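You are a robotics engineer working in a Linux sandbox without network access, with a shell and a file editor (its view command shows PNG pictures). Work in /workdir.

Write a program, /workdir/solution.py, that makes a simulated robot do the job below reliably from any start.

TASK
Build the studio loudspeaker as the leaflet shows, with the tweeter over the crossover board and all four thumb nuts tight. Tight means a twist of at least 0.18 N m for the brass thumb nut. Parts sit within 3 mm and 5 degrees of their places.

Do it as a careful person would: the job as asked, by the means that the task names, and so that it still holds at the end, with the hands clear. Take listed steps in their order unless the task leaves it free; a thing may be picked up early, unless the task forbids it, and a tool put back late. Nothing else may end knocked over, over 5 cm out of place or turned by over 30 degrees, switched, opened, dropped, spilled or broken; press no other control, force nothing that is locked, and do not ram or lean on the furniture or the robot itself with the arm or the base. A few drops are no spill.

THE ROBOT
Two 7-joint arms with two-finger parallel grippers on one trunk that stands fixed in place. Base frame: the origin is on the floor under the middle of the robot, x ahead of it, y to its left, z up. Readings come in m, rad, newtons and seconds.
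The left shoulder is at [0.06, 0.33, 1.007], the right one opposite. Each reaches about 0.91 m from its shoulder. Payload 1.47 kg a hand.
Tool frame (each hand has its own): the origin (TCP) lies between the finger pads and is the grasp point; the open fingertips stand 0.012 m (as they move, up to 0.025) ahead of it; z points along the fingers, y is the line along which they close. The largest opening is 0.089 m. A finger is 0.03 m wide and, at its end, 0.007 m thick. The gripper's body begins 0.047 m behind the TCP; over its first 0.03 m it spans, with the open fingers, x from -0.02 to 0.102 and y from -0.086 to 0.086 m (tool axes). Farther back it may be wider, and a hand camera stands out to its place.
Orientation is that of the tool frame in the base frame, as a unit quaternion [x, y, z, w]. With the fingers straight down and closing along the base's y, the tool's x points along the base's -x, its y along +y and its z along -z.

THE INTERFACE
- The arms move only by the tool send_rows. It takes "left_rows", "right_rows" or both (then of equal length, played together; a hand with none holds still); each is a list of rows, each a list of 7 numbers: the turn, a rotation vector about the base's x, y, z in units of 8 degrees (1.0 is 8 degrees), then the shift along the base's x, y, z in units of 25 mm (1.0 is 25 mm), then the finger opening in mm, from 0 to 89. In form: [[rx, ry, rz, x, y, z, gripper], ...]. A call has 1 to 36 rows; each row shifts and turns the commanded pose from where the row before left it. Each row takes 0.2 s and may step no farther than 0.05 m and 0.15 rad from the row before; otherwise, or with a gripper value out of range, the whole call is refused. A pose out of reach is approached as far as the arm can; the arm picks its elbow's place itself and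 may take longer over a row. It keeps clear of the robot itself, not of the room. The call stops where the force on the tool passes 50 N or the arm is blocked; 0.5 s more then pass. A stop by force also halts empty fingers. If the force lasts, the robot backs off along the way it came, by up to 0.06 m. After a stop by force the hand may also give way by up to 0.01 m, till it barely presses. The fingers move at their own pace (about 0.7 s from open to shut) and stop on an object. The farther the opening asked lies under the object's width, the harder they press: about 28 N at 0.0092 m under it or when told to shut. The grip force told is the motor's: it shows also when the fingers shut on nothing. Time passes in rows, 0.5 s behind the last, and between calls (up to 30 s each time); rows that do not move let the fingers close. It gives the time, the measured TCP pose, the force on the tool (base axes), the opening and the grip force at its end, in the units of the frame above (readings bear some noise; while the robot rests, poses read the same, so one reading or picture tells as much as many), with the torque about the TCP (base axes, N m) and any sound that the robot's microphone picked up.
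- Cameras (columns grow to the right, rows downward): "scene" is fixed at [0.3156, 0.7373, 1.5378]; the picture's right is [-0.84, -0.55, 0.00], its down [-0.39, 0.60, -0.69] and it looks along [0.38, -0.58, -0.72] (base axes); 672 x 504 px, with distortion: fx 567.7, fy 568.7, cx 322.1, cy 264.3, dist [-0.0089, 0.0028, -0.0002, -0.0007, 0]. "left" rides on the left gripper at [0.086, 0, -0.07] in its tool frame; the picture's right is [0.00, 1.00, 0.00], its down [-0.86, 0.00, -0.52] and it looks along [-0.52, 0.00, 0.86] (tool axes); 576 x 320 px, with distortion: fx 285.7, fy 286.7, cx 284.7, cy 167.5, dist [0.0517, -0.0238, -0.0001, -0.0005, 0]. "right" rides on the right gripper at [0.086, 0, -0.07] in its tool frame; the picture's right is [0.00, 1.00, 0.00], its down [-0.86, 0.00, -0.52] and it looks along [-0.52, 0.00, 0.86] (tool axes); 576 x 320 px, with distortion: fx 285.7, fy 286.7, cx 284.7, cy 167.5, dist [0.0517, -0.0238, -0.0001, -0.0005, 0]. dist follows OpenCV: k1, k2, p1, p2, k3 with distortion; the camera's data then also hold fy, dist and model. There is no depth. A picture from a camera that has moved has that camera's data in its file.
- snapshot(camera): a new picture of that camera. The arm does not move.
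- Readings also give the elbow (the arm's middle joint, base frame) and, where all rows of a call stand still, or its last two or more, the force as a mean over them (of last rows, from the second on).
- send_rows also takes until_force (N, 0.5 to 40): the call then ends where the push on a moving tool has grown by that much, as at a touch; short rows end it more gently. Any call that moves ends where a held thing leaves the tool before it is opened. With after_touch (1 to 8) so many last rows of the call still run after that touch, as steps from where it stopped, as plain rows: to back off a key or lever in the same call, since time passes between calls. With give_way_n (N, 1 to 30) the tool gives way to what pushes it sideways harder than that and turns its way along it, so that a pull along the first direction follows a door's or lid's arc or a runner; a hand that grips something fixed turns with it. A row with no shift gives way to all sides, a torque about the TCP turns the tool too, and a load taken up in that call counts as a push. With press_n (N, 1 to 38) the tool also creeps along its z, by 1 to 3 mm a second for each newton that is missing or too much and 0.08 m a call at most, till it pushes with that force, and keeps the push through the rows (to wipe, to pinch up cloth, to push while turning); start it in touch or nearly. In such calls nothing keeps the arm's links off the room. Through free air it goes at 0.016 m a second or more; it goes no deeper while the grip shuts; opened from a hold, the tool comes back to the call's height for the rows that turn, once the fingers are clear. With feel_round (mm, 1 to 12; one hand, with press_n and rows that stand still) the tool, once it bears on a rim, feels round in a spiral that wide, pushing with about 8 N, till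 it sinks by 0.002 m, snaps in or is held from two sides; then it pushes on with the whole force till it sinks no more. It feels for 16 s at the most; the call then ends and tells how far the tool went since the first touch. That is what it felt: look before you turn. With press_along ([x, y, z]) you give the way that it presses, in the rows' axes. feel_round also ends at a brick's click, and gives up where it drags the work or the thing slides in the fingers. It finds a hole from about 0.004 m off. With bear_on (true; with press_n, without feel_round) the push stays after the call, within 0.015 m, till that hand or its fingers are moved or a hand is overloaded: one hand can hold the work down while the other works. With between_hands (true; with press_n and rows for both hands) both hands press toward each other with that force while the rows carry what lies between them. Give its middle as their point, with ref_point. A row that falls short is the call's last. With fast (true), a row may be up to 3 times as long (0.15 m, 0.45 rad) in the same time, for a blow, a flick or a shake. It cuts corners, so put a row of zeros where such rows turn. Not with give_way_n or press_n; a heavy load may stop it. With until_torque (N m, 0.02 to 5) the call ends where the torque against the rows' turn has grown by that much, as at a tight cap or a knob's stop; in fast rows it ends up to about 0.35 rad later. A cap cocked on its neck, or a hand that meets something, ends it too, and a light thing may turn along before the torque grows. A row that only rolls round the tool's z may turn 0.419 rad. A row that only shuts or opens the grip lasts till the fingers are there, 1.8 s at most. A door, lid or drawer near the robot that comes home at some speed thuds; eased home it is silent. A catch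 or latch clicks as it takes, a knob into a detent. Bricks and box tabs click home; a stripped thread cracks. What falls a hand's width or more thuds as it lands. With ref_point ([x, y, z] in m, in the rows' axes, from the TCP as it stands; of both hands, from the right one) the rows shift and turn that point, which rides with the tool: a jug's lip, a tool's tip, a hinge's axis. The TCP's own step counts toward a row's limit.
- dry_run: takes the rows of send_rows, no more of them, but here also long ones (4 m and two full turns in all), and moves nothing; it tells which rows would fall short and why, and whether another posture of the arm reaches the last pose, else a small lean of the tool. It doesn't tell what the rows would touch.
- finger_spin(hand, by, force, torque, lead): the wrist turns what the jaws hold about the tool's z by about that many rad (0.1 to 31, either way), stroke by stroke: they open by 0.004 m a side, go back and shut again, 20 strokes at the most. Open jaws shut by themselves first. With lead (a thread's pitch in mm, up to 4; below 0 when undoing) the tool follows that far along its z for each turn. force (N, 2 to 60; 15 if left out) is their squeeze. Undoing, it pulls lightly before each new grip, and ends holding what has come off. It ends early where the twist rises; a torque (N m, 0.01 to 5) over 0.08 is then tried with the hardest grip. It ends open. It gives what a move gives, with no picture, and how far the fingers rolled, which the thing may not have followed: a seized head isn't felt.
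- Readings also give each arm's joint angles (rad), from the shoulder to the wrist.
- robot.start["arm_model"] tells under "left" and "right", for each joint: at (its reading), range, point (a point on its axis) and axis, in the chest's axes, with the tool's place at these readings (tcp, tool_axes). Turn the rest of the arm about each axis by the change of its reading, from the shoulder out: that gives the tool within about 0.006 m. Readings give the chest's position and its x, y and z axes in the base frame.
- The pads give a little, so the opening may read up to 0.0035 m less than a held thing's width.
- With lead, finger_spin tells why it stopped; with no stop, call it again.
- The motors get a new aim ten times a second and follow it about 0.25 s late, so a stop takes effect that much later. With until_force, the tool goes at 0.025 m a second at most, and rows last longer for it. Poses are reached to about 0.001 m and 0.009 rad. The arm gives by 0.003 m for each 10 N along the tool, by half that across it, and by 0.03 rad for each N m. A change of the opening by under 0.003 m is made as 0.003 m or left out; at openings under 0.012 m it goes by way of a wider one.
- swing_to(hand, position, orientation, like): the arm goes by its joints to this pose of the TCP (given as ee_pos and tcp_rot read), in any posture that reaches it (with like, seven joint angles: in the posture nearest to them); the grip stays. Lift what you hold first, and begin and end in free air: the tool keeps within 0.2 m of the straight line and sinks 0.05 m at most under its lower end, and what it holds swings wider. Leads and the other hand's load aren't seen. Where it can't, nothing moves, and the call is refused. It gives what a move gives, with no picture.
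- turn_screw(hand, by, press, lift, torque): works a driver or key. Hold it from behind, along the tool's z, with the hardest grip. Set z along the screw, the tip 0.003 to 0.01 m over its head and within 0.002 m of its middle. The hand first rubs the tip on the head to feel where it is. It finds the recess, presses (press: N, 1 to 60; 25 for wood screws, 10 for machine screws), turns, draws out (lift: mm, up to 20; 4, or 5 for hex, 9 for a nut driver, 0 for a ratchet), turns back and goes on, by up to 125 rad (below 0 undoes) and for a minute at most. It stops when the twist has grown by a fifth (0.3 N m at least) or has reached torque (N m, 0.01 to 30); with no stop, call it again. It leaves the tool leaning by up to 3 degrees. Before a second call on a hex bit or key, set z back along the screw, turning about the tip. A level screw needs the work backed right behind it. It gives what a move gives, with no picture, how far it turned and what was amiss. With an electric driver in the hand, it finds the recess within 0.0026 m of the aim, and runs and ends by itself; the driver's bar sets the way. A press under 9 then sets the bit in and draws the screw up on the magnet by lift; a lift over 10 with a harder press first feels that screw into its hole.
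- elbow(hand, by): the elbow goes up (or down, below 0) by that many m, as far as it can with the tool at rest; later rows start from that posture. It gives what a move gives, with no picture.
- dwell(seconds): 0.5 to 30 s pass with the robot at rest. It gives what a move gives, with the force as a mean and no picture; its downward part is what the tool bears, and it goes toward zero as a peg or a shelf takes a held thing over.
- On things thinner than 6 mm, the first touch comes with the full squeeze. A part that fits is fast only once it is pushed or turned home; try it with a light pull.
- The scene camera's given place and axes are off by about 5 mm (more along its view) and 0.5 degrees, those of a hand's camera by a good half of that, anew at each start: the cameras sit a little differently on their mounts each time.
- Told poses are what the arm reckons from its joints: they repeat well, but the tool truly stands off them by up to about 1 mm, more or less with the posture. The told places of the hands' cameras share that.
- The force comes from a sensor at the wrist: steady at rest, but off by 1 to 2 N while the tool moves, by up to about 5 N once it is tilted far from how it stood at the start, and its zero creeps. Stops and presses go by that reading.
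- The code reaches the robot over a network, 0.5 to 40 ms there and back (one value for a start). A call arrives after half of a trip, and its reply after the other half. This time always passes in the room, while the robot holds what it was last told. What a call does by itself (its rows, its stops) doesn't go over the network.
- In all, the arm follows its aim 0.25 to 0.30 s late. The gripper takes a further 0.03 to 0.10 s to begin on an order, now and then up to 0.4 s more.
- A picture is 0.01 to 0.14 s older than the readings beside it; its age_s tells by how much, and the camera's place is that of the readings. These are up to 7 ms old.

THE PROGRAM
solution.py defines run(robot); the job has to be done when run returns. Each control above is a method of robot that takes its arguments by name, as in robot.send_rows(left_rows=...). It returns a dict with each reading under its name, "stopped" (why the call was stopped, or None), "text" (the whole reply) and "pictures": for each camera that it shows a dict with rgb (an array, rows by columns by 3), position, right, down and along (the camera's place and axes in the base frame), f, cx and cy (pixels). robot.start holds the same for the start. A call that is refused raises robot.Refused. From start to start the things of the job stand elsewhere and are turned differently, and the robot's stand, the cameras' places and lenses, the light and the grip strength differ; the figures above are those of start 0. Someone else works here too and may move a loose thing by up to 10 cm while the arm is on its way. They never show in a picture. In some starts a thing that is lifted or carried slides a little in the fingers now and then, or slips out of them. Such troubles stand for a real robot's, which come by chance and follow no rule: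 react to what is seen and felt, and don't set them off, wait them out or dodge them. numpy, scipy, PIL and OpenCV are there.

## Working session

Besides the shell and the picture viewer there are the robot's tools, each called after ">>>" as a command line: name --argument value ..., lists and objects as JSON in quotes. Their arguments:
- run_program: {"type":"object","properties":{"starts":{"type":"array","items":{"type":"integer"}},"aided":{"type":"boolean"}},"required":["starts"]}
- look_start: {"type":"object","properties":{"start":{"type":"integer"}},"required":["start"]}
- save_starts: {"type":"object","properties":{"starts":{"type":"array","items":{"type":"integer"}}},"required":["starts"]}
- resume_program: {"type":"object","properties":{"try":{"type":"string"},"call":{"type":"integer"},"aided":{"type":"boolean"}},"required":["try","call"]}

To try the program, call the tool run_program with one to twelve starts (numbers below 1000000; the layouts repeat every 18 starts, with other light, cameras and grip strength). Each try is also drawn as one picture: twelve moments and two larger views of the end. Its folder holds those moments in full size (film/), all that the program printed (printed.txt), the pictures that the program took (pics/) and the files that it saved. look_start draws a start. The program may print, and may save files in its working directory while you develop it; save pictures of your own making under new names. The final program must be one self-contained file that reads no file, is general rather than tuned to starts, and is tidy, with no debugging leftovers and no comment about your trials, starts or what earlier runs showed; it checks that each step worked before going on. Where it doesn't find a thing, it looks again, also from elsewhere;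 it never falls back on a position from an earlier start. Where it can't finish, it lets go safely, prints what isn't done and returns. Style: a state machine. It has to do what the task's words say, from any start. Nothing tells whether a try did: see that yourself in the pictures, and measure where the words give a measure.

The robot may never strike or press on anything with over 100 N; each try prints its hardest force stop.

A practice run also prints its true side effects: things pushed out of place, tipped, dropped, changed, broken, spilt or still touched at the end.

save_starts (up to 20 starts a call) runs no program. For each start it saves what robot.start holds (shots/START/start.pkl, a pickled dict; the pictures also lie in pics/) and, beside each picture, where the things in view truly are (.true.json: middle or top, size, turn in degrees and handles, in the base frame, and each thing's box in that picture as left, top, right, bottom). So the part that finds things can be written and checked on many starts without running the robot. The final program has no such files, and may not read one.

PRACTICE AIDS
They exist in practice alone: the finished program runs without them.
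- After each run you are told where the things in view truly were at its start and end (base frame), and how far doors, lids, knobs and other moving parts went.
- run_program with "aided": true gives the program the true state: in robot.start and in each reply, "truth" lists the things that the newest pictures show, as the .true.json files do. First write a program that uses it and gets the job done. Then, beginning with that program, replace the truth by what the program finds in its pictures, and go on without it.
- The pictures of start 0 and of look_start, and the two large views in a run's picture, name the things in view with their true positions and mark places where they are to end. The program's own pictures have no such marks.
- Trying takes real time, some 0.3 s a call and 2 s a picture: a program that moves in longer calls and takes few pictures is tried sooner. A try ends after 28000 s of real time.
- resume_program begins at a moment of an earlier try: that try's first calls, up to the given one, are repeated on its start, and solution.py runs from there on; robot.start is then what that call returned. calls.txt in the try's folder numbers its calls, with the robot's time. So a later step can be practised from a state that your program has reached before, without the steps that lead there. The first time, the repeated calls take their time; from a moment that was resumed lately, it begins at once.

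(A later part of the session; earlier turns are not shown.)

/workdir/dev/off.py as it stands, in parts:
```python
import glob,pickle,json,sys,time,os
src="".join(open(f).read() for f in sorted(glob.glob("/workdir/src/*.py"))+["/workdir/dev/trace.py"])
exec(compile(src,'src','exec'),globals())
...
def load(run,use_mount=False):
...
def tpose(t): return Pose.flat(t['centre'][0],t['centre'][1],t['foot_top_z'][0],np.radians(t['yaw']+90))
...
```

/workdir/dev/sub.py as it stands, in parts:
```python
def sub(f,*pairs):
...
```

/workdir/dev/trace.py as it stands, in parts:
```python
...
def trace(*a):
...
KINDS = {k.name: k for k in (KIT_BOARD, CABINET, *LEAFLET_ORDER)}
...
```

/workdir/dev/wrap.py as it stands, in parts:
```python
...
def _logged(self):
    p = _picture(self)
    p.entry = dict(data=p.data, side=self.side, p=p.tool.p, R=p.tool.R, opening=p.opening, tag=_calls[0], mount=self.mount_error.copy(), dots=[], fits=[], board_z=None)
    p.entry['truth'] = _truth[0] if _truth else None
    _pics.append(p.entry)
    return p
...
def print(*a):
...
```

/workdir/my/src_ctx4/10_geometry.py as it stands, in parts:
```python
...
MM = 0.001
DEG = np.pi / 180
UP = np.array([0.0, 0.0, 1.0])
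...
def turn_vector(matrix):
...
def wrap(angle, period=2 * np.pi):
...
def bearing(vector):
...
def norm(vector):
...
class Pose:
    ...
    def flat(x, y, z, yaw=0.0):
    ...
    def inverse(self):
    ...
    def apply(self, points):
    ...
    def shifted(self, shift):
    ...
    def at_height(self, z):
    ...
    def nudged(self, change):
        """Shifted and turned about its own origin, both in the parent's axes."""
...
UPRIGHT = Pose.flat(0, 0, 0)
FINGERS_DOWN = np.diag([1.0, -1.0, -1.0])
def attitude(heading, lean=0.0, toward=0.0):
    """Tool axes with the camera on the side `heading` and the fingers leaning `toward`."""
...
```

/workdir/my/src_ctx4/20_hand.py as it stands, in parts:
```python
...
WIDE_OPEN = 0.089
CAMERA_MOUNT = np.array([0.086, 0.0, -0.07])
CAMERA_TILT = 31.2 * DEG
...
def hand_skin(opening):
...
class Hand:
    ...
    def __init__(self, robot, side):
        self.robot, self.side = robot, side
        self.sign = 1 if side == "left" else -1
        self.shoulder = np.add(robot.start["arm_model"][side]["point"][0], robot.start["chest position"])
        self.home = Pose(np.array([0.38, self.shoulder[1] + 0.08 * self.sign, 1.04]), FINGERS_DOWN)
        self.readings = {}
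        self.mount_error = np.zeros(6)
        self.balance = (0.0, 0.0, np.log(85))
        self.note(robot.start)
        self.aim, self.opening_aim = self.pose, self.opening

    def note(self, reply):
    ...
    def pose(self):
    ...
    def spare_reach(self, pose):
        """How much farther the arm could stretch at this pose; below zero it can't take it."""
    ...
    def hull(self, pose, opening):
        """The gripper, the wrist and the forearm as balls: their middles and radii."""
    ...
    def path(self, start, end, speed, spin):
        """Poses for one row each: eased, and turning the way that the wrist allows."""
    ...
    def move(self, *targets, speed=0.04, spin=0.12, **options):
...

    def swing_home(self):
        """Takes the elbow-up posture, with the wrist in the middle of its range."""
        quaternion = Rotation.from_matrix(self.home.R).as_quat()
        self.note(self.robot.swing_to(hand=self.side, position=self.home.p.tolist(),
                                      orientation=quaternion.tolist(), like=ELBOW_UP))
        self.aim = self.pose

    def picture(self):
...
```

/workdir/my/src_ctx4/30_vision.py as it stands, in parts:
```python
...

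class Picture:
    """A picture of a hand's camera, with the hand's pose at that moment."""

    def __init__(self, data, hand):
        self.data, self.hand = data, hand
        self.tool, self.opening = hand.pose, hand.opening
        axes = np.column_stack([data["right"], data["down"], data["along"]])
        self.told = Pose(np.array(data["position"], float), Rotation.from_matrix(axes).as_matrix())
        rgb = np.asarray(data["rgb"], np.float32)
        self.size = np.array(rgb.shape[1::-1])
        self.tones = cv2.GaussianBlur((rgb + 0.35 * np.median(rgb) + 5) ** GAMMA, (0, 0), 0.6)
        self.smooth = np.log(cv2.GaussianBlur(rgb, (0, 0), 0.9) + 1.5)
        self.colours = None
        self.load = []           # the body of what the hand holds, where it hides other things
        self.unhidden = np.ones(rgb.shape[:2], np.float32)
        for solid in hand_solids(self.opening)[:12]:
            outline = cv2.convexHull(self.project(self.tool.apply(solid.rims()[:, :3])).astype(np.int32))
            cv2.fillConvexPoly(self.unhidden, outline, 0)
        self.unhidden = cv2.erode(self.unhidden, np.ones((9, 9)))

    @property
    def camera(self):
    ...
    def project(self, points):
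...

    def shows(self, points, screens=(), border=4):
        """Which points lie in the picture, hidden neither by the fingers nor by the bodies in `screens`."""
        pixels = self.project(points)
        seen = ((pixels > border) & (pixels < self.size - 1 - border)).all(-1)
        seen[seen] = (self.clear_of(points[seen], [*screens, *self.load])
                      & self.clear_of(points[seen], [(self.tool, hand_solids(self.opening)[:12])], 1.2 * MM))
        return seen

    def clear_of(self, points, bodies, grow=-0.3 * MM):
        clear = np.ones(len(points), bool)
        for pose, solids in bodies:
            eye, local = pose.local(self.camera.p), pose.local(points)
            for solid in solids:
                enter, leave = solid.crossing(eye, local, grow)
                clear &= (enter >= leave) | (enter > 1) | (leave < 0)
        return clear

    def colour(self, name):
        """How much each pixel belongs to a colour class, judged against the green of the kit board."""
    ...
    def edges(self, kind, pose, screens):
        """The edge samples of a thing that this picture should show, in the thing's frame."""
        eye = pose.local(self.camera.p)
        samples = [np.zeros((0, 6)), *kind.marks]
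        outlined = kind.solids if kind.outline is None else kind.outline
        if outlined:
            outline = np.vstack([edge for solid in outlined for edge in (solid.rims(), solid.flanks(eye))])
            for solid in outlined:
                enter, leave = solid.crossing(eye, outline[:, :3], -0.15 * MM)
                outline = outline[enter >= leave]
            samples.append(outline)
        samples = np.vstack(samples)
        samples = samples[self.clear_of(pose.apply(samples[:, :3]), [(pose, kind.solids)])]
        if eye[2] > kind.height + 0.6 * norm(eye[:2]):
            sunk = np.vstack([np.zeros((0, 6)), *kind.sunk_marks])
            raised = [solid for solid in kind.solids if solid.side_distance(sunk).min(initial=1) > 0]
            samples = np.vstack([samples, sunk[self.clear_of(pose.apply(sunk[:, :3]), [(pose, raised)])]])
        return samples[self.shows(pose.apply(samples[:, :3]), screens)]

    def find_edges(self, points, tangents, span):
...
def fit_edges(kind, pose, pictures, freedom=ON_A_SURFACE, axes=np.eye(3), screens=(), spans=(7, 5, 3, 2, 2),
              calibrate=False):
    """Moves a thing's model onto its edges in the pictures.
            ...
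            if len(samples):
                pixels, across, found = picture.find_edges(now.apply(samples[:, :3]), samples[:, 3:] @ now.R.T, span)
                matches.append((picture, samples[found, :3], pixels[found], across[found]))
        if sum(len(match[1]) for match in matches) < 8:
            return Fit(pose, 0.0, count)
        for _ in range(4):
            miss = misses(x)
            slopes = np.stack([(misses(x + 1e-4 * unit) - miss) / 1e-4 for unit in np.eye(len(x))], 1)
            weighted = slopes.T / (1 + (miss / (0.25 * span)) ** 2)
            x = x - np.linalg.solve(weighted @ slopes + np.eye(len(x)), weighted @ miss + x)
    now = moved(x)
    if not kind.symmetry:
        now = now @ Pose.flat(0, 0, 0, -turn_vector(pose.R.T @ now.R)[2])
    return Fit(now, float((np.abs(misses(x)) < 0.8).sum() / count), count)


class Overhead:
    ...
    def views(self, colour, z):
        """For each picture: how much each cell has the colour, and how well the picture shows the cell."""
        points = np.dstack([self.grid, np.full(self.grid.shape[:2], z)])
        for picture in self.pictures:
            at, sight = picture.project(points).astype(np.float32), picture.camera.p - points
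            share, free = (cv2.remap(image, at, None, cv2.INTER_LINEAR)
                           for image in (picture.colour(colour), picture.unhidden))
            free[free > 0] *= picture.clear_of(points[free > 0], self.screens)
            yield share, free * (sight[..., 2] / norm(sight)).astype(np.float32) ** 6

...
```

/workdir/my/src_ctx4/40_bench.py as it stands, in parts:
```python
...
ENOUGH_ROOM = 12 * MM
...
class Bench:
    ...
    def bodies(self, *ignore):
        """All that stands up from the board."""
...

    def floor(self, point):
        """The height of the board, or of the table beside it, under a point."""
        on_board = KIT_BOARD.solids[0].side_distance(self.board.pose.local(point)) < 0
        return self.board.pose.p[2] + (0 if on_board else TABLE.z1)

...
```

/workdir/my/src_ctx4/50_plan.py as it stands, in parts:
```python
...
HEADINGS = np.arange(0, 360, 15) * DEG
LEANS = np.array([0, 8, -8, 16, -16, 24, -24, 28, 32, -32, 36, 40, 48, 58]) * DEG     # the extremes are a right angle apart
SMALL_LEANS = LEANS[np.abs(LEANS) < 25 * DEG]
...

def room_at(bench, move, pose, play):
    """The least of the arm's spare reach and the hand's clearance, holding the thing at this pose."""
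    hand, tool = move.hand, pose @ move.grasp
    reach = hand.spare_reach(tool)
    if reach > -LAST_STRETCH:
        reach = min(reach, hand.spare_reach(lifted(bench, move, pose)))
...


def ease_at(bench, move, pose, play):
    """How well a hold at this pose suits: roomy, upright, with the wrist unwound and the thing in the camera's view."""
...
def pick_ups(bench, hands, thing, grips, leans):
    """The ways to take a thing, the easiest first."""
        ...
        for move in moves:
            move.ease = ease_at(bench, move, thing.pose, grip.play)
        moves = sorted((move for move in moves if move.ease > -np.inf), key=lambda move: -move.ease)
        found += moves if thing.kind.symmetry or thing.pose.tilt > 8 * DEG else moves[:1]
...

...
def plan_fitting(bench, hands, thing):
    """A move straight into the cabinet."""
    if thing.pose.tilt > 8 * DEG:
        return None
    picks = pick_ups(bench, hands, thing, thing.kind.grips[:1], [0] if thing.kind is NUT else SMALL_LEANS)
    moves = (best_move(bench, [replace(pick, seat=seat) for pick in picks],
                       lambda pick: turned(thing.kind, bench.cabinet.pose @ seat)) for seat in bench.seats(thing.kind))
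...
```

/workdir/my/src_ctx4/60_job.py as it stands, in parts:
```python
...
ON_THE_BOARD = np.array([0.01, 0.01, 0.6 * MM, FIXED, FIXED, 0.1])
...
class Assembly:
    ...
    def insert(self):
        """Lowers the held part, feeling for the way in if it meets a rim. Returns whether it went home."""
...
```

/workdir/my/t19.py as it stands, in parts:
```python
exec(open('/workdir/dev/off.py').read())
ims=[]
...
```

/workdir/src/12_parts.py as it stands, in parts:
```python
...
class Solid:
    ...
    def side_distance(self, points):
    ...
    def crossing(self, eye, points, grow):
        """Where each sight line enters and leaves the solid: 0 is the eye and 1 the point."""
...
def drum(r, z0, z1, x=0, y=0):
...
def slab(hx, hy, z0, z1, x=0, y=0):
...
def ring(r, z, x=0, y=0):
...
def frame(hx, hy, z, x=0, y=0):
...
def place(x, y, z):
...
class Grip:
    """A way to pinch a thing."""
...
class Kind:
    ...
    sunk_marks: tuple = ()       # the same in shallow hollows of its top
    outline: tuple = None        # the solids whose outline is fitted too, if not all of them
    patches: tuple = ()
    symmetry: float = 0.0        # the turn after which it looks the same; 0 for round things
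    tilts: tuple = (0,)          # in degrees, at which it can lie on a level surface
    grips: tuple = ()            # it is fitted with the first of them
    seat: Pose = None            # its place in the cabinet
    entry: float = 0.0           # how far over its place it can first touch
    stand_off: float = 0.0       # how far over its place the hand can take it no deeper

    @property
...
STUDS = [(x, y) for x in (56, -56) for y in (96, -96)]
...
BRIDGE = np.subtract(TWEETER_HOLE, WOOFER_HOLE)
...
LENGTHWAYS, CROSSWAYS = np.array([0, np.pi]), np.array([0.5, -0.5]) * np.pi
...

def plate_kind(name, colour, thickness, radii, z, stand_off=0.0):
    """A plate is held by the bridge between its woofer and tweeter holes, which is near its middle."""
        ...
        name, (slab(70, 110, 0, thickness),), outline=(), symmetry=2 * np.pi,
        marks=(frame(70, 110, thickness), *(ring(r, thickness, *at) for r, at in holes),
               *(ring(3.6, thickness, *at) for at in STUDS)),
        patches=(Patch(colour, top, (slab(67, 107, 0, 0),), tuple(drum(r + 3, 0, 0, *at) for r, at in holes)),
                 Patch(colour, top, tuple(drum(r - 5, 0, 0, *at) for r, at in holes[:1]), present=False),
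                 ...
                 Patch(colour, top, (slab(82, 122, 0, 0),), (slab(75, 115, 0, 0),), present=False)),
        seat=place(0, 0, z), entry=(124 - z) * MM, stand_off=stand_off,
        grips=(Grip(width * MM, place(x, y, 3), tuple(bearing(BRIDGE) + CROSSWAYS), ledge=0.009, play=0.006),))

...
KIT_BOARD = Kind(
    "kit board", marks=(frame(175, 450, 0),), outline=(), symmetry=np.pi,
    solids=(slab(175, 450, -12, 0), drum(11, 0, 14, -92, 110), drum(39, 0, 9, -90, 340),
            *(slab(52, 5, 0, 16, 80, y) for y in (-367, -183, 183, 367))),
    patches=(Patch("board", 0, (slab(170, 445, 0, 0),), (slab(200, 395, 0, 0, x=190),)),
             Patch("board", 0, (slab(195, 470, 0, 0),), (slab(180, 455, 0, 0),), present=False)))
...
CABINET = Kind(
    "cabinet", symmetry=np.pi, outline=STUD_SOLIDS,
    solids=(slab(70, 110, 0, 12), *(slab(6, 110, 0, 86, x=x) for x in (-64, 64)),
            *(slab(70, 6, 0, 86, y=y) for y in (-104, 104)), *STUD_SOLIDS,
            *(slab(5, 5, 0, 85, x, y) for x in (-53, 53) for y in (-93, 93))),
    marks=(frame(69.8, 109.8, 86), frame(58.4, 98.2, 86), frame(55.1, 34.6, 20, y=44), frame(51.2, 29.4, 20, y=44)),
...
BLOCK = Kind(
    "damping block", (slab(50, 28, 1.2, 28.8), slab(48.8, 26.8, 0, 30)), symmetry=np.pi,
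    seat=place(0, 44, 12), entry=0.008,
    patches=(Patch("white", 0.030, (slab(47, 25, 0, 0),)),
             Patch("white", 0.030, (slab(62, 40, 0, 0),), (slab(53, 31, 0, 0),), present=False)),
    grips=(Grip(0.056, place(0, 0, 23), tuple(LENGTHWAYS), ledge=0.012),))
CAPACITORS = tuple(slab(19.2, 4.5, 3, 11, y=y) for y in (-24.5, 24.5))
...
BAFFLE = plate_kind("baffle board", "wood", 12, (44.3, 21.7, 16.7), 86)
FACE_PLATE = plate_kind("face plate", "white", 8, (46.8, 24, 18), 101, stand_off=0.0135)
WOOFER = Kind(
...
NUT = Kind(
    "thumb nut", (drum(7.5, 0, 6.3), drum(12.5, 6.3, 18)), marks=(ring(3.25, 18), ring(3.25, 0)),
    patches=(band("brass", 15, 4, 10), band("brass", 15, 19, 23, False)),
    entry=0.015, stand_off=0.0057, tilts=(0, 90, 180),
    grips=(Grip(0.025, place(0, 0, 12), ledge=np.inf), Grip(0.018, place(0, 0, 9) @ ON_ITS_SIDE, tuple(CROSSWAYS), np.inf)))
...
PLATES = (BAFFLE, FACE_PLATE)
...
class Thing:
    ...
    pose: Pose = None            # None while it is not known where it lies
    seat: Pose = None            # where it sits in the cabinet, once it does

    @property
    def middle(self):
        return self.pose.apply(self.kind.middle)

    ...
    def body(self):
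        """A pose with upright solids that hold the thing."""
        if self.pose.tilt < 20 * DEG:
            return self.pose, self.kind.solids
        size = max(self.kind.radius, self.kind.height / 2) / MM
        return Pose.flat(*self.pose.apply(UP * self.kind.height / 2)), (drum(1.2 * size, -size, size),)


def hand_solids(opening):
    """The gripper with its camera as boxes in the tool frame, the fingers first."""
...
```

View /workdir/my/a.png

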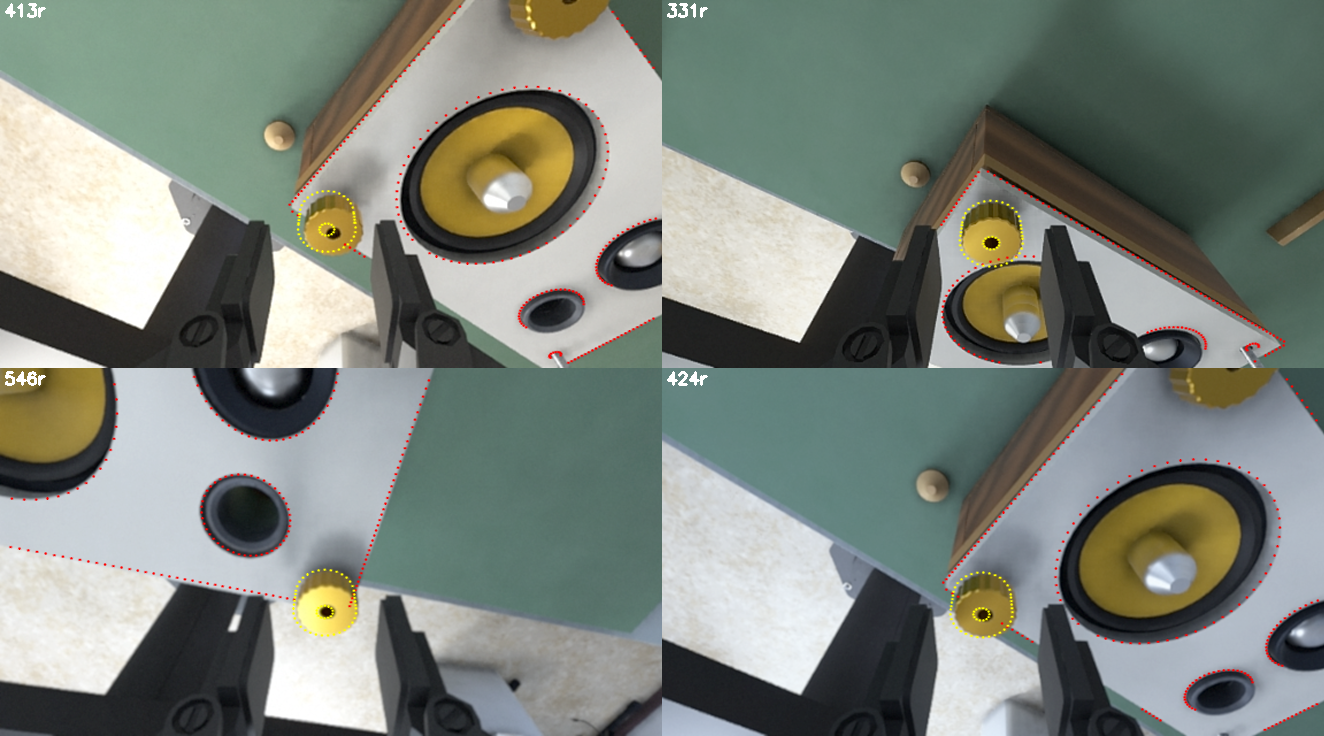

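```bash
cd /workdir && python3 - <<'E'
import sys; sys.path.insert(0,'/workdir/dev')
from sub import sub
sub('src/12_parts.py','''    outline: tuple = None ''','''    walls: tuple = ()            # the upper edges of walls that go down to its foot, with the thing on their left
    outline: tuple = None ''','''        marks=(frame(70, 110, thickness), *(ring(r, thickness, *at) for r, at in holes),
               *(ring(3.6, thickness, *at) for at in STUDS)),
''','''        marks=tuple(ring(3.6, thickness, *at) for at in STUDS),
        walls=(frame(70, 110, thickness), *(ring(r, thickness, *at) * (1, 1, 1, -1, -1, -1) for r, at in holes)),
''')
sub('src/30_vision.py','''        return samples[self.shows(pose.apply(samples[:, :3]), screens)]
''','''        for wall in kind.walls:      # a wall that faces the camera is bounded by its lower edge
            sight = eye - wall[:, :3]
            facing = np.cross(sight, wall[:, 3:])[:, 2] / norm(sight[:, :2])
            samples = np.vstack([samples, wall[facing < 0], wall[facing > 0.35] * (1, 1, 0, 1, 1, 1)])
        return samples[self.shows(pose.apply(samples[:, :3]), screens)]
''')
E
cat > my/t20.py <<'E'
exec(open('/workdir/dev/off.py').read())
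def tk(t):
    for k in KINDS.values():
        if k.name in t['name']: return k
def tp(t):
    k=tk(t); p=tpose(t); return Pose(np.r_[p.p[:2],t['centre'][2]-(.124 if k is CABINET else k.height)/2],p.R)
OLD={k:replace(k,marks=k.marks+k.walls,walls=()) for k in PLATES}
BOTH={k:replace(k,marks=k.marks+k.walls) for k in PLATES}
rng=np.random.default_rng(0); R={}
for n in map(int,sys.argv[1:]):
    H,P=load(f'020_start{n}',True)
    for p in P:
        p.hand.mount_error=p.entry['mount']
        T=[t for t in p.entry['truth'] or [] if tk(t) and tk(t) is not KIT_BOARD]
        for kind in PLATES:
            f0=[f for f in p.entry['fits'] if f[0]==kind.name]
            t=[t for t in T if tk(t) is kind]
            if not f0 or not t or t[0]['tilt']>0 or p.tag<33: continue
            t=t[0]; pose=tp(t)
            if abs(wrap(pose.yaw))>1: pose=pose@Pose.flat(0,0,0,np.pi)
            z=t['centre'][2]; where='rail' if z<.79 else 'seat' if z<.861 else 'held'
            if where=='held': continue
            screens=[(tp(u),tk(u).solids) for u in T if u is not t and u['tilt']<10 and tk(u) is not CABINET]
            g=pose.nudged(rng.normal(size=6)*[.0015,.0015,.001,0,0,.005])
            for name,k in (('old',OLD[kind]),('new',kind),('both',BOTH[kind])):
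                f=fit_edges(k,g,[p],ON_THE_BOARD,screens=screens,spans=(10,7,5,3,2))
                R.setdefault((kind.name,where,name),[]).append([*(f.pose.p-pose.p)/MM,f.quality])
for k,v in sorted(R.items()):
    v=np.array(v); print(k,len(v),'mean',v.mean(0).round(2),'sd',v.std(0).round(2),'max',abs(v[:,:3]).max(0).round(1),'minq',v[:,3].min().round(2))
E
time python3 my/t20.py 2 3 4 5 6 8 9 10 17
```

```text
('baffle board', 'rail', 'both') 18 mean [ 0.47 -0.17 -0.59  0.98] sd [0.69 0.83 0.54 0.01] max [1.6 1.7 1.7] minq 0.95
('baffle board', 'rail', 'new') 18 mean [ 0.46 -0.17 -0.61  0.97] sd [0.7  0.83 0.53 0.03] max [1.6 1.7 1.7] minq 0.9
('baffle board', 'rail', 'old') 18 mean [ 0.48 -0.16 -0.58  1.  ] sd [0.68 0.83 0.54 0.  ] max [1.6 1.7 1.6] minq 0.98
('baffle board', 'seat', 'both') 108 mean [0.37 0.07 0.2  0.92] sd [0.79 0.82 1.13 0.04] max [2.2 2.3 3.4] minq 0.65
('baffle board', 'seat', 'new') 108 mean [0.1  0.02 0.1  0.87] sd [1.09 0.85 1.05 0.09] max [2.5 2.3 3.3] minq 0.5
('baffle board', 'seat', 'old') 108 mean [0.43 0.1  0.22 0.9 ] sd [0.8  0.82 1.12 0.05] max [2.2 2.3 3.3] minq 0.71
('face plate', 'rail', 'both') 18 mean [ 0.05 -0.22  1.22  0.96] sd [0.58 0.65 0.9  0.03] max [1.4 1.4 3.4] minq 0.92
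('face plate', 'rail', 'new') 18 mean [-0.02 -0.22  1.15  0.93] sd [0.59 0.65 0.9  0.05] max [1.3 1.4 3.4] minq 0.85
('face plate', 'rail', 'old') 18 mean [ 0.21 -0.18  1.27  0.95] sd [0.76 0.64 0.91 0.11] max [2.2 1.4 3.4] minq 0.56
('face plate', 'seat', 'both') 133 mean [0.07 0.11 0.67 0.93] sd [0.67 0.57 0.99 0.05] max [1.5 1.8 3.7] minq 0.56
('face plate', 'seat', 'new') 133 mean [-0.03  0.08  0.58  0.92] sd [0.86 0.59 1.   0.08] max [4.4 1.8 3.6] minq 0.31
('face plate', 'seat', 'old') 133 mean [0.7  0.44 0.92 0.85] sd [1.59 0.98 1.21 0.17] max [5.5 4.  4.6] minq 0.38
real	0m41.177s
user	0m39.892s
sys	0m1.350s
```

```bash
cd /workdir && python3 - <<'E'
import sys; sys.path.insert(0,'/workdir/dev')
from sub import sub
sub('src/30_vision.py','''        for wall in kind.walls:      # a wall that faces the camera is bounded by its lower edge
''','''        for wall in kind.walls:      # a wall that faces the camera shows its lower edge too
''','''[samples, wall[facing < 0], wall[facing > 0.35]''','''[samples, wall, wall[facing > 0.35]''',
'''            x = x - np.linalg.solve(weighted @ slopes + np.eye(len(x)), weighted @ miss + x)
''','''            x = x - np.linalg.solve(weighted @ slopes + np.eye(len(x)), weighted @ miss + x)
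''','''            weighted = slopes.T / (1 + (miss / (0.25 * span)) ** 2)
''','''            weighted = slopes.T / (1 + (miss / (0.25 * span)) ** 2) / kind.blur ** 2
''')
sub('src/12_parts.py','''    patches: tuple = ()
    symmetry''','''    blur: float = 1.0            # how loosely its edges tell its place
    patches: tuple = ()
    symmetry''',
'''    stand_off: float = 0.0       # how far over its place the hand can take it no deeper
''','''    let_go: tuple = (-3, 4)      # the least and the greatest height over its place, in mm, at which it is let go
''',
'''def plate_kind(name, colour, thickness, radii, z, stand_off=0.0):''','''def plate_kind(name, colour, thickness, radii, z, **more):''',
'''entry=(124 - z) * MM, stand_off=stand_off,
        grips=(Grip(width * MM, place(x, y, 3), tuple(bearing(BRIDGE) + CROSSWAYS), ledge=0.009, play=0.006),))''',
'''entry=(124 - z) * MM,
        grips=(Grip(width * MM, place(x, y, 3), tuple(bearing(BRIDGE) + CROSSWAYS), ledge=0.009, play=0.006),), **more)''',
'''101, stand_off=0.0135)''','''101, let_go=(10.5, 17.5))''',
'''    entry=0.015, stand_off=0.0057, tilts''','''    entry=0.015, let_go=(2.5, 9.5), most_slant=3, tilts''',
'''slab(48.8, 26.8, 0, 30)), symmetry=np.pi,
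    seat=place(0, 44, 12), entry=0.008,''','''slab(48.8, 26.8, 0, 30)), blur=6, symmetry=np.pi,
    seat=place(0, 44, 12), entry=0.008, let_go=(3, 6), most_slant=10,''',
'''    "damping block", (slab(50, 28, 1.2, 28.8), slab(48.8''','''    "damping block", (slab(49.7, 27.7, 1.5, 28.5), slab(48.8''',
'''slab(48.8, 26.8, 0, 30)''','''slab(48.2, 26.2, 0, 30)''',
'''Grip(0.056, place(0, 0, 23), tuple(LENGTHWAYS), ledge=0.012)''','''Grip(0.056, place(0, 0, 26), tuple(LENGTHWAYS), ledge=0.012)''',
'''    seat: Pose = None            # its place in the cabinet
''','''    most_slant: float = 26       # in degrees, of the fingers against it while it is fitted
    seat: Pose = None            # its place in the cabinet
''',
'''    seat: Pose = None            # where it sits in the cabinet, once it does
''','''    seat: Pose = None            # where it sits in the cabinet, once it does
    gap: float = 0.0             # how far a nut on its stud still stands over its seat
    slips: int = 0               # how often the fingers have turned it without the twist rising enough
    failed: tuple = ()           # the tool's axes in the grasps that did not work
''',
'''        if self.pose.tilt < 20 * DEG:
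            return self.pose, self.kind.solids
        size = max(self.kind.radius, self.kind.height / 2) / MM
        return Pose.flat(*self.pose.apply(UP * self.kind.height / 2)), (drum(1.2 * size, -size, size),)
''','''        if self.pose.tilt < 20 * DEG:
            return self.pose, self.kind.solids
        level_pose = Pose.flat(*self.pose.p, bearing(self.pose.R[:, 2]))
        rims = level_pose.local(self.pose.apply(self.kind.rims)) / MM
        low, high = rims.min(0), rims.max(0)
        return level_pose, (slab(*(high - low)[:2] / 2, low[2], high[2], *(high + low)[:2] / 2),)
''')
sub('src/20_hand.py','''        self.home = Pose(np.array([0.38, self.shoulder[1] + 0.08 * self.sign, 1.04]), FINGERS_DOWN)
''','''        self.drawn_in = Pose(self.shoulder + (0.32, 0.08 * self.sign, 0.03), FINGERS_DOWN)
        self.parked = Pose(self.shoulder + (0.56, 0.13 * self.sign, 0.02), FINGERS_DOWN)
''','''    def swing_home(self):
        """Takes the elbow-up posture, with the wrist in the middle of its range."""
        quaternion = Rotation.from_matrix(self.home.R).as_quat()
        self.note(self.robot.swing_to(hand=self.side, position=self.home.p.tolist(),
''','''    def straighten(self):
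        """Takes the elbow-up posture, with the wrist in the middle of its range, well away from the bench."""
        quaternion = Rotation.from_matrix(self.drawn_in.R).as_quat()
        self.note(self.robot.swing_to(hand=self.side, position=self.drawn_in.p.tolist(),
''')
sub('src/40_bench.py','''    def floor(self, point):''','''    def rise_needed(self, points, radii, *ignore):
        """How far these balls have to be raised to have enough room over all that is under them."""
        rise = self.board.pose.p[2] - (points[:, 2] - radii).min()
        for pose, solids in self.bodies(*ignore):
            local = pose.local(points)
            for solid in solids:
                over = solid.side_distance(local) < radii + ENOUGH_ROOM
                rise = (solid.z1 - local[:, 2] + radii)[over].max(initial=rise)
        return rise + ENOUGH_ROOM

    def floor(self, point):''')
sub('src/50_plan.py','''def room_at(bench, move, pose, play):''','''def low_way(bench, move, target):
    """Tool poses that carry the held thing to the target no higher than what lies on the way demands."""
    hand, start = move.hand, move.hand.aim
    way = hand.path(start, target.at_height(start.p[2]), 0.015, 0.1)
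    way, needed = [start, *map(hand.nearest, way[:-1]), way[-1]], []
    for tool in way:
        points, radii = hand.hull(tool, move.grip.width)
        load = (tool @ move.grasp.inverse()).apply(move.thing.kind.rims)
        needed.append(tool.p[2] + bench.rise_needed(np.vstack([points, load]), np.r_[radii, 0 * load[:, 0]], move.thing))
    needed[0], needed[-1] = max(needed[0], start.p[2]), max(needed[-1], target.p[2])
    hill = np.minimum(np.maximum.accumulate(needed), np.maximum.accumulate(needed[::-1])[::-1])
    rows_apart = np.abs(np.arange(len(way))[:, None] - np.arange(len(way)))
    heights = (hill - 0.018 * np.maximum(rows_apart - 1, 0)).max(1)
    return [tool.at_height(z) for tool, z in zip(way, heights)]


def viewpoints(bench, hand, point, count):
    """Tool poses, over everything, from which the hand's camera sees a point from sides as different as may be."""
    options = []
    for heading, lean in product(HEADINGS[::2], (0, CAMERA_TILT, 50 * DEG)):
        R = attitude(heading, lean, bearing(point - hand.shoulder))
        sight, tool = R @ (-np.sin(CAMERA_TILT), 0, np.cos(CAMERA_TILT)), Pose(point - R @ CAMERA_MOUNT, R)
        if sight[2] < -0.72:
            too_low = bench.safe_height - tool.apply(hand_skin(WIDE_OPEN))[:, 2].min()
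            tool = tool.shifted(-sight * max(too_low / -sight[2], 0.17))
            in_sight = unhidden(tool.apply(CAMERA_MOUNT), point[None], [bench.cabinet.body()])[0]
            if in_sight and hand.spare_reach(tool) > 0 and bench.board.pose.local(tool.p)[0] < 0.17:
                options.append((sight, tool))
    chosen = sorted(options, key=lambda option: option[0][2])[:1]
    while 0 < len(chosen) < min(count, len(options)):
        chosen.append(max(options, key=lambda option: min(norm(option[0] - sight) for sight, _ in chosen)))
    return sorted((tool for _, tool in chosen), key=hand.roll)


def room_at(bench, move, pose, play):''',
'''            move.ease = ease_at(bench, move, thing.pose, grip.play)
''','''            failures = sum(norm(turn_vector(R.T @ thing.pose.R @ move.grasp.R)) < 20 * DEG for R in thing.failed)
            move.ease = ease_at(bench, move, thing.pose, grip.play) - 4 * MM * failures
''',
'''    if thing.pose.tilt > 8 * DEG:
        return None
    picks = pick_ups(bench, hands, thing, thing.kind.grips[:1], [0] if thing.kind is NUT else SMALL_LEANS)
''','''    most = thing.kind.most_slant * DEG
    leans = LEANS[np.abs(np.abs(LEANS) - thing.pose.tilt) < most]
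    picks = [pick for pick in pick_ups(bench, hands, thing, thing.kind.grips[:1], leans)
             if -pick.grasp.R[2, 2] > np.cos(most)]
''')
sub('src/30_vision.py','''class Picture:
''','''def unhidden(eye, points, bodies, grow=-0.3 * MM):
    """Which points can be seen from `eye` past these bodies."""
    clear = np.ones(len(points), bool)
    for pose, solids in bodies:
        ends = pose.local(eye), pose.local(points)
        for solid in solids:
            enter, leave = solid.crossing(*ends, grow)
            clear &= (enter >= leave) | (enter > 1) | (leave < 0)
    return clear


class Picture:
''','''        seen[seen] = (self.clear_of(points[seen], [*screens, *self.load])
                      & self.clear_of(points[seen], [(self.tool, hand_solids(self.opening)[:12])], 1.2 * MM))
        return seen

    def clear_of(self, points, bodies, grow=-0.3 * MM):
        clear = np.ones(len(points), bool)
        for pose, solids in bodies:
            eye, local = pose.local(self.camera.p), pose.local(points)
            for solid in solids:
                enter, leave = solid.crossing(eye, local, grow)
                clear &= (enter >= leave) | (enter > 1) | (leave < 0)
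        return clear
''','''        seen[seen] = (unhidden(self.camera.p, points[seen], [*screens, *self.load])
                      & unhidden(self.camera.p, points[seen], [self.fingers], 1.2 * MM))
        return seen
''','''        self.tool, self.opening = hand.pose, hand.opening
''','''        self.tool, self.fingers = hand.pose, (hand.pose, hand_solids(hand.opening)[:12])
''','''        self.unhidden = np.ones(rgb.shape[:2], np.float32)
        for solid in hand_solids(self.opening)[:12]:
            outline = cv2.convexHull(self.project(self.tool.apply(solid.rims()[:, :3])).astype(np.int32))
            cv2.fillConvexPoly(self.unhidden, outline, 0)
        self.unhidden = cv2.erode(self.unhidden, np.ones((9, 9)))
''','''        self.free = 1 - self.shade([self.fingers], 4)
''','''    def shows(self, points''','''    def shade(self, bodies, grow):
        """The pixels that these bodies cover, grown by so many."""
        mask = np.zeros(self.size[::-1], np.float32)
        for pose, solids in bodies:
            for solid in solids:
                pixels = self.project(pose.apply(solid.rims()[:, :3]))
                cv2.fillConvexPoly(mask, cv2.convexHull(pixels.round().astype(np.int32)), 1)
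        return cv2.dilate(mask, np.ones((2 * grow + 1, 2 * grow + 1)))

    def shows(self, points''',
'''samples[self.clear_of(pose.apply(samples[:, :3]), [(pose, kind.solids)])]''','''samples[unhidden(eye, samples[:, :3], [(UPRIGHT, kind.solids)])]''',
'''sunk[self.clear_of(pose.apply(sunk[:, :3]), [(pose, raised)])]''','''sunk[unhidden(eye, sunk[:, :3], [(UPRIGHT, raised)])]''',
'''picture.colour(colour), picture.unhidden))''','''picture.colour(colour), picture.free))''',
'''picture.clear_of(points[free > 0], self.screens)''','''unhidden(picture.camera.p, points[free > 0], self.screens)''')
sub('dev/trace.py','opening=p.opening,','opening=self.opening,')
E
cat my/t7.py
```

```text
exec(open('/workdir/dev/off.py').read())
class FR:
    def __init__(s,n): s.start=pickle.load(open(f'/workdir/shots/{n}/start.pkl','rb'))
KN={'baffle board':BAFFLE,'loudspeaker face plate':FACE_PLATE,'woofer':WOOFER,'damping block':BLOCK,'crossover board':CROSSOVER,'tweeter':TWEETER,'bass port tube':PORT,'brass thumb nut':NUT}
def true_bench(n,yaw=90):
    b=Bench(); b.board.pose=Pose.flat(.655,Y0[n],.752); b.cabinet.pose=Pose.flat(.717,Y0[n],.752)
    T=truth(n)
    if n==2: T.append(dict(name='brass thumb nut',centre=[.76,-.175,.76],foot_top_z=[.752,.77],yaw=0,tilt=0))
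    if n==17: T.append(dict(name='brass thumb nut',centre=[.815,.062,.76],foot_top_z=[.752,.77],yaw=0,tilt=0))
    for t in T:
        if t['name'] in KN:
            th=next(p for p in b.parts if p.kind is KN[t['name']] and not p.pose); th.pose=tpose(t)
            if t['tilt']>45: th.pose=NUT.stood(turn(yaw*DEG*UP)@turn((0,t['tilt']*DEG,0))).shifted(np.r_[th.pose.p[:2],b.floor(th.pose.p)])
    return b
def desc(m):
    a=split_attitude((m.thing.pose@m.grasp).R); c=split_attitude((m.target@m.grasp).R)
    return f'{m.thing.kind.name[:5]}:{m.hand.side[0]} h{a[0]/DEG:.0f}/{m.lean/DEG:.0f}>h{c[0]/DEG:.0f}/{norm(c[1])/DEG:.0f} e{m.ease*1e3:.0f}'+('' if m.seat else f' to({m.target.p[0]:.2f},{m.target.p[1]:.2f},t{m.target.tilt/DEG:.0f})')
def simulate(b,hands,steps=30):
    out=[]; t0=time.time()
    for _ in range(steps):
        if not b.loose: break
        m=plan_next(b,hands)
        if not m: out.append('STUCK '+b.loose[0].kind.name); break
        if m.route: b.put_cabinet(m.route[-1]); out.append(f'slide {m.route[-1].p[0]:.3f},{m.route[-1].p[1]-b.board.pose.p[1]:+.3f} reach {stud_reach(hands,m.route[-1])*1e3:.0f}'); continue
        if not m.seat or m.ease<9*MM or os.environ.get('V'): out.append(('' if m.seat else 'relay ')+desc(m))
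        m.thing.pose=m.target; m.thing.seat=m.seat
    return out,time.time()-t0
if __name__=='__main__':
  for n in map(int,sys.argv[1:]):
    r=FR(n); hands=[Hand(r,s) for s in('left','right')]; b=true_bench(n)
    out,t=simulate(b,hands)
    print(n,f'{t:.0f}s',' | '.join(out),flush=True)Traceback (most recent call last):
  File "<stdin>", line 172, in <module>
  File "/workdir/dev/sub.py", line 4, in sub
    assert s.count(a)==1,(a,s.count(a)); s=s.replace(a,b)
           ^^^^^^^^^^^^^
AssertionError: ('opening=p.opening,', 0)
```

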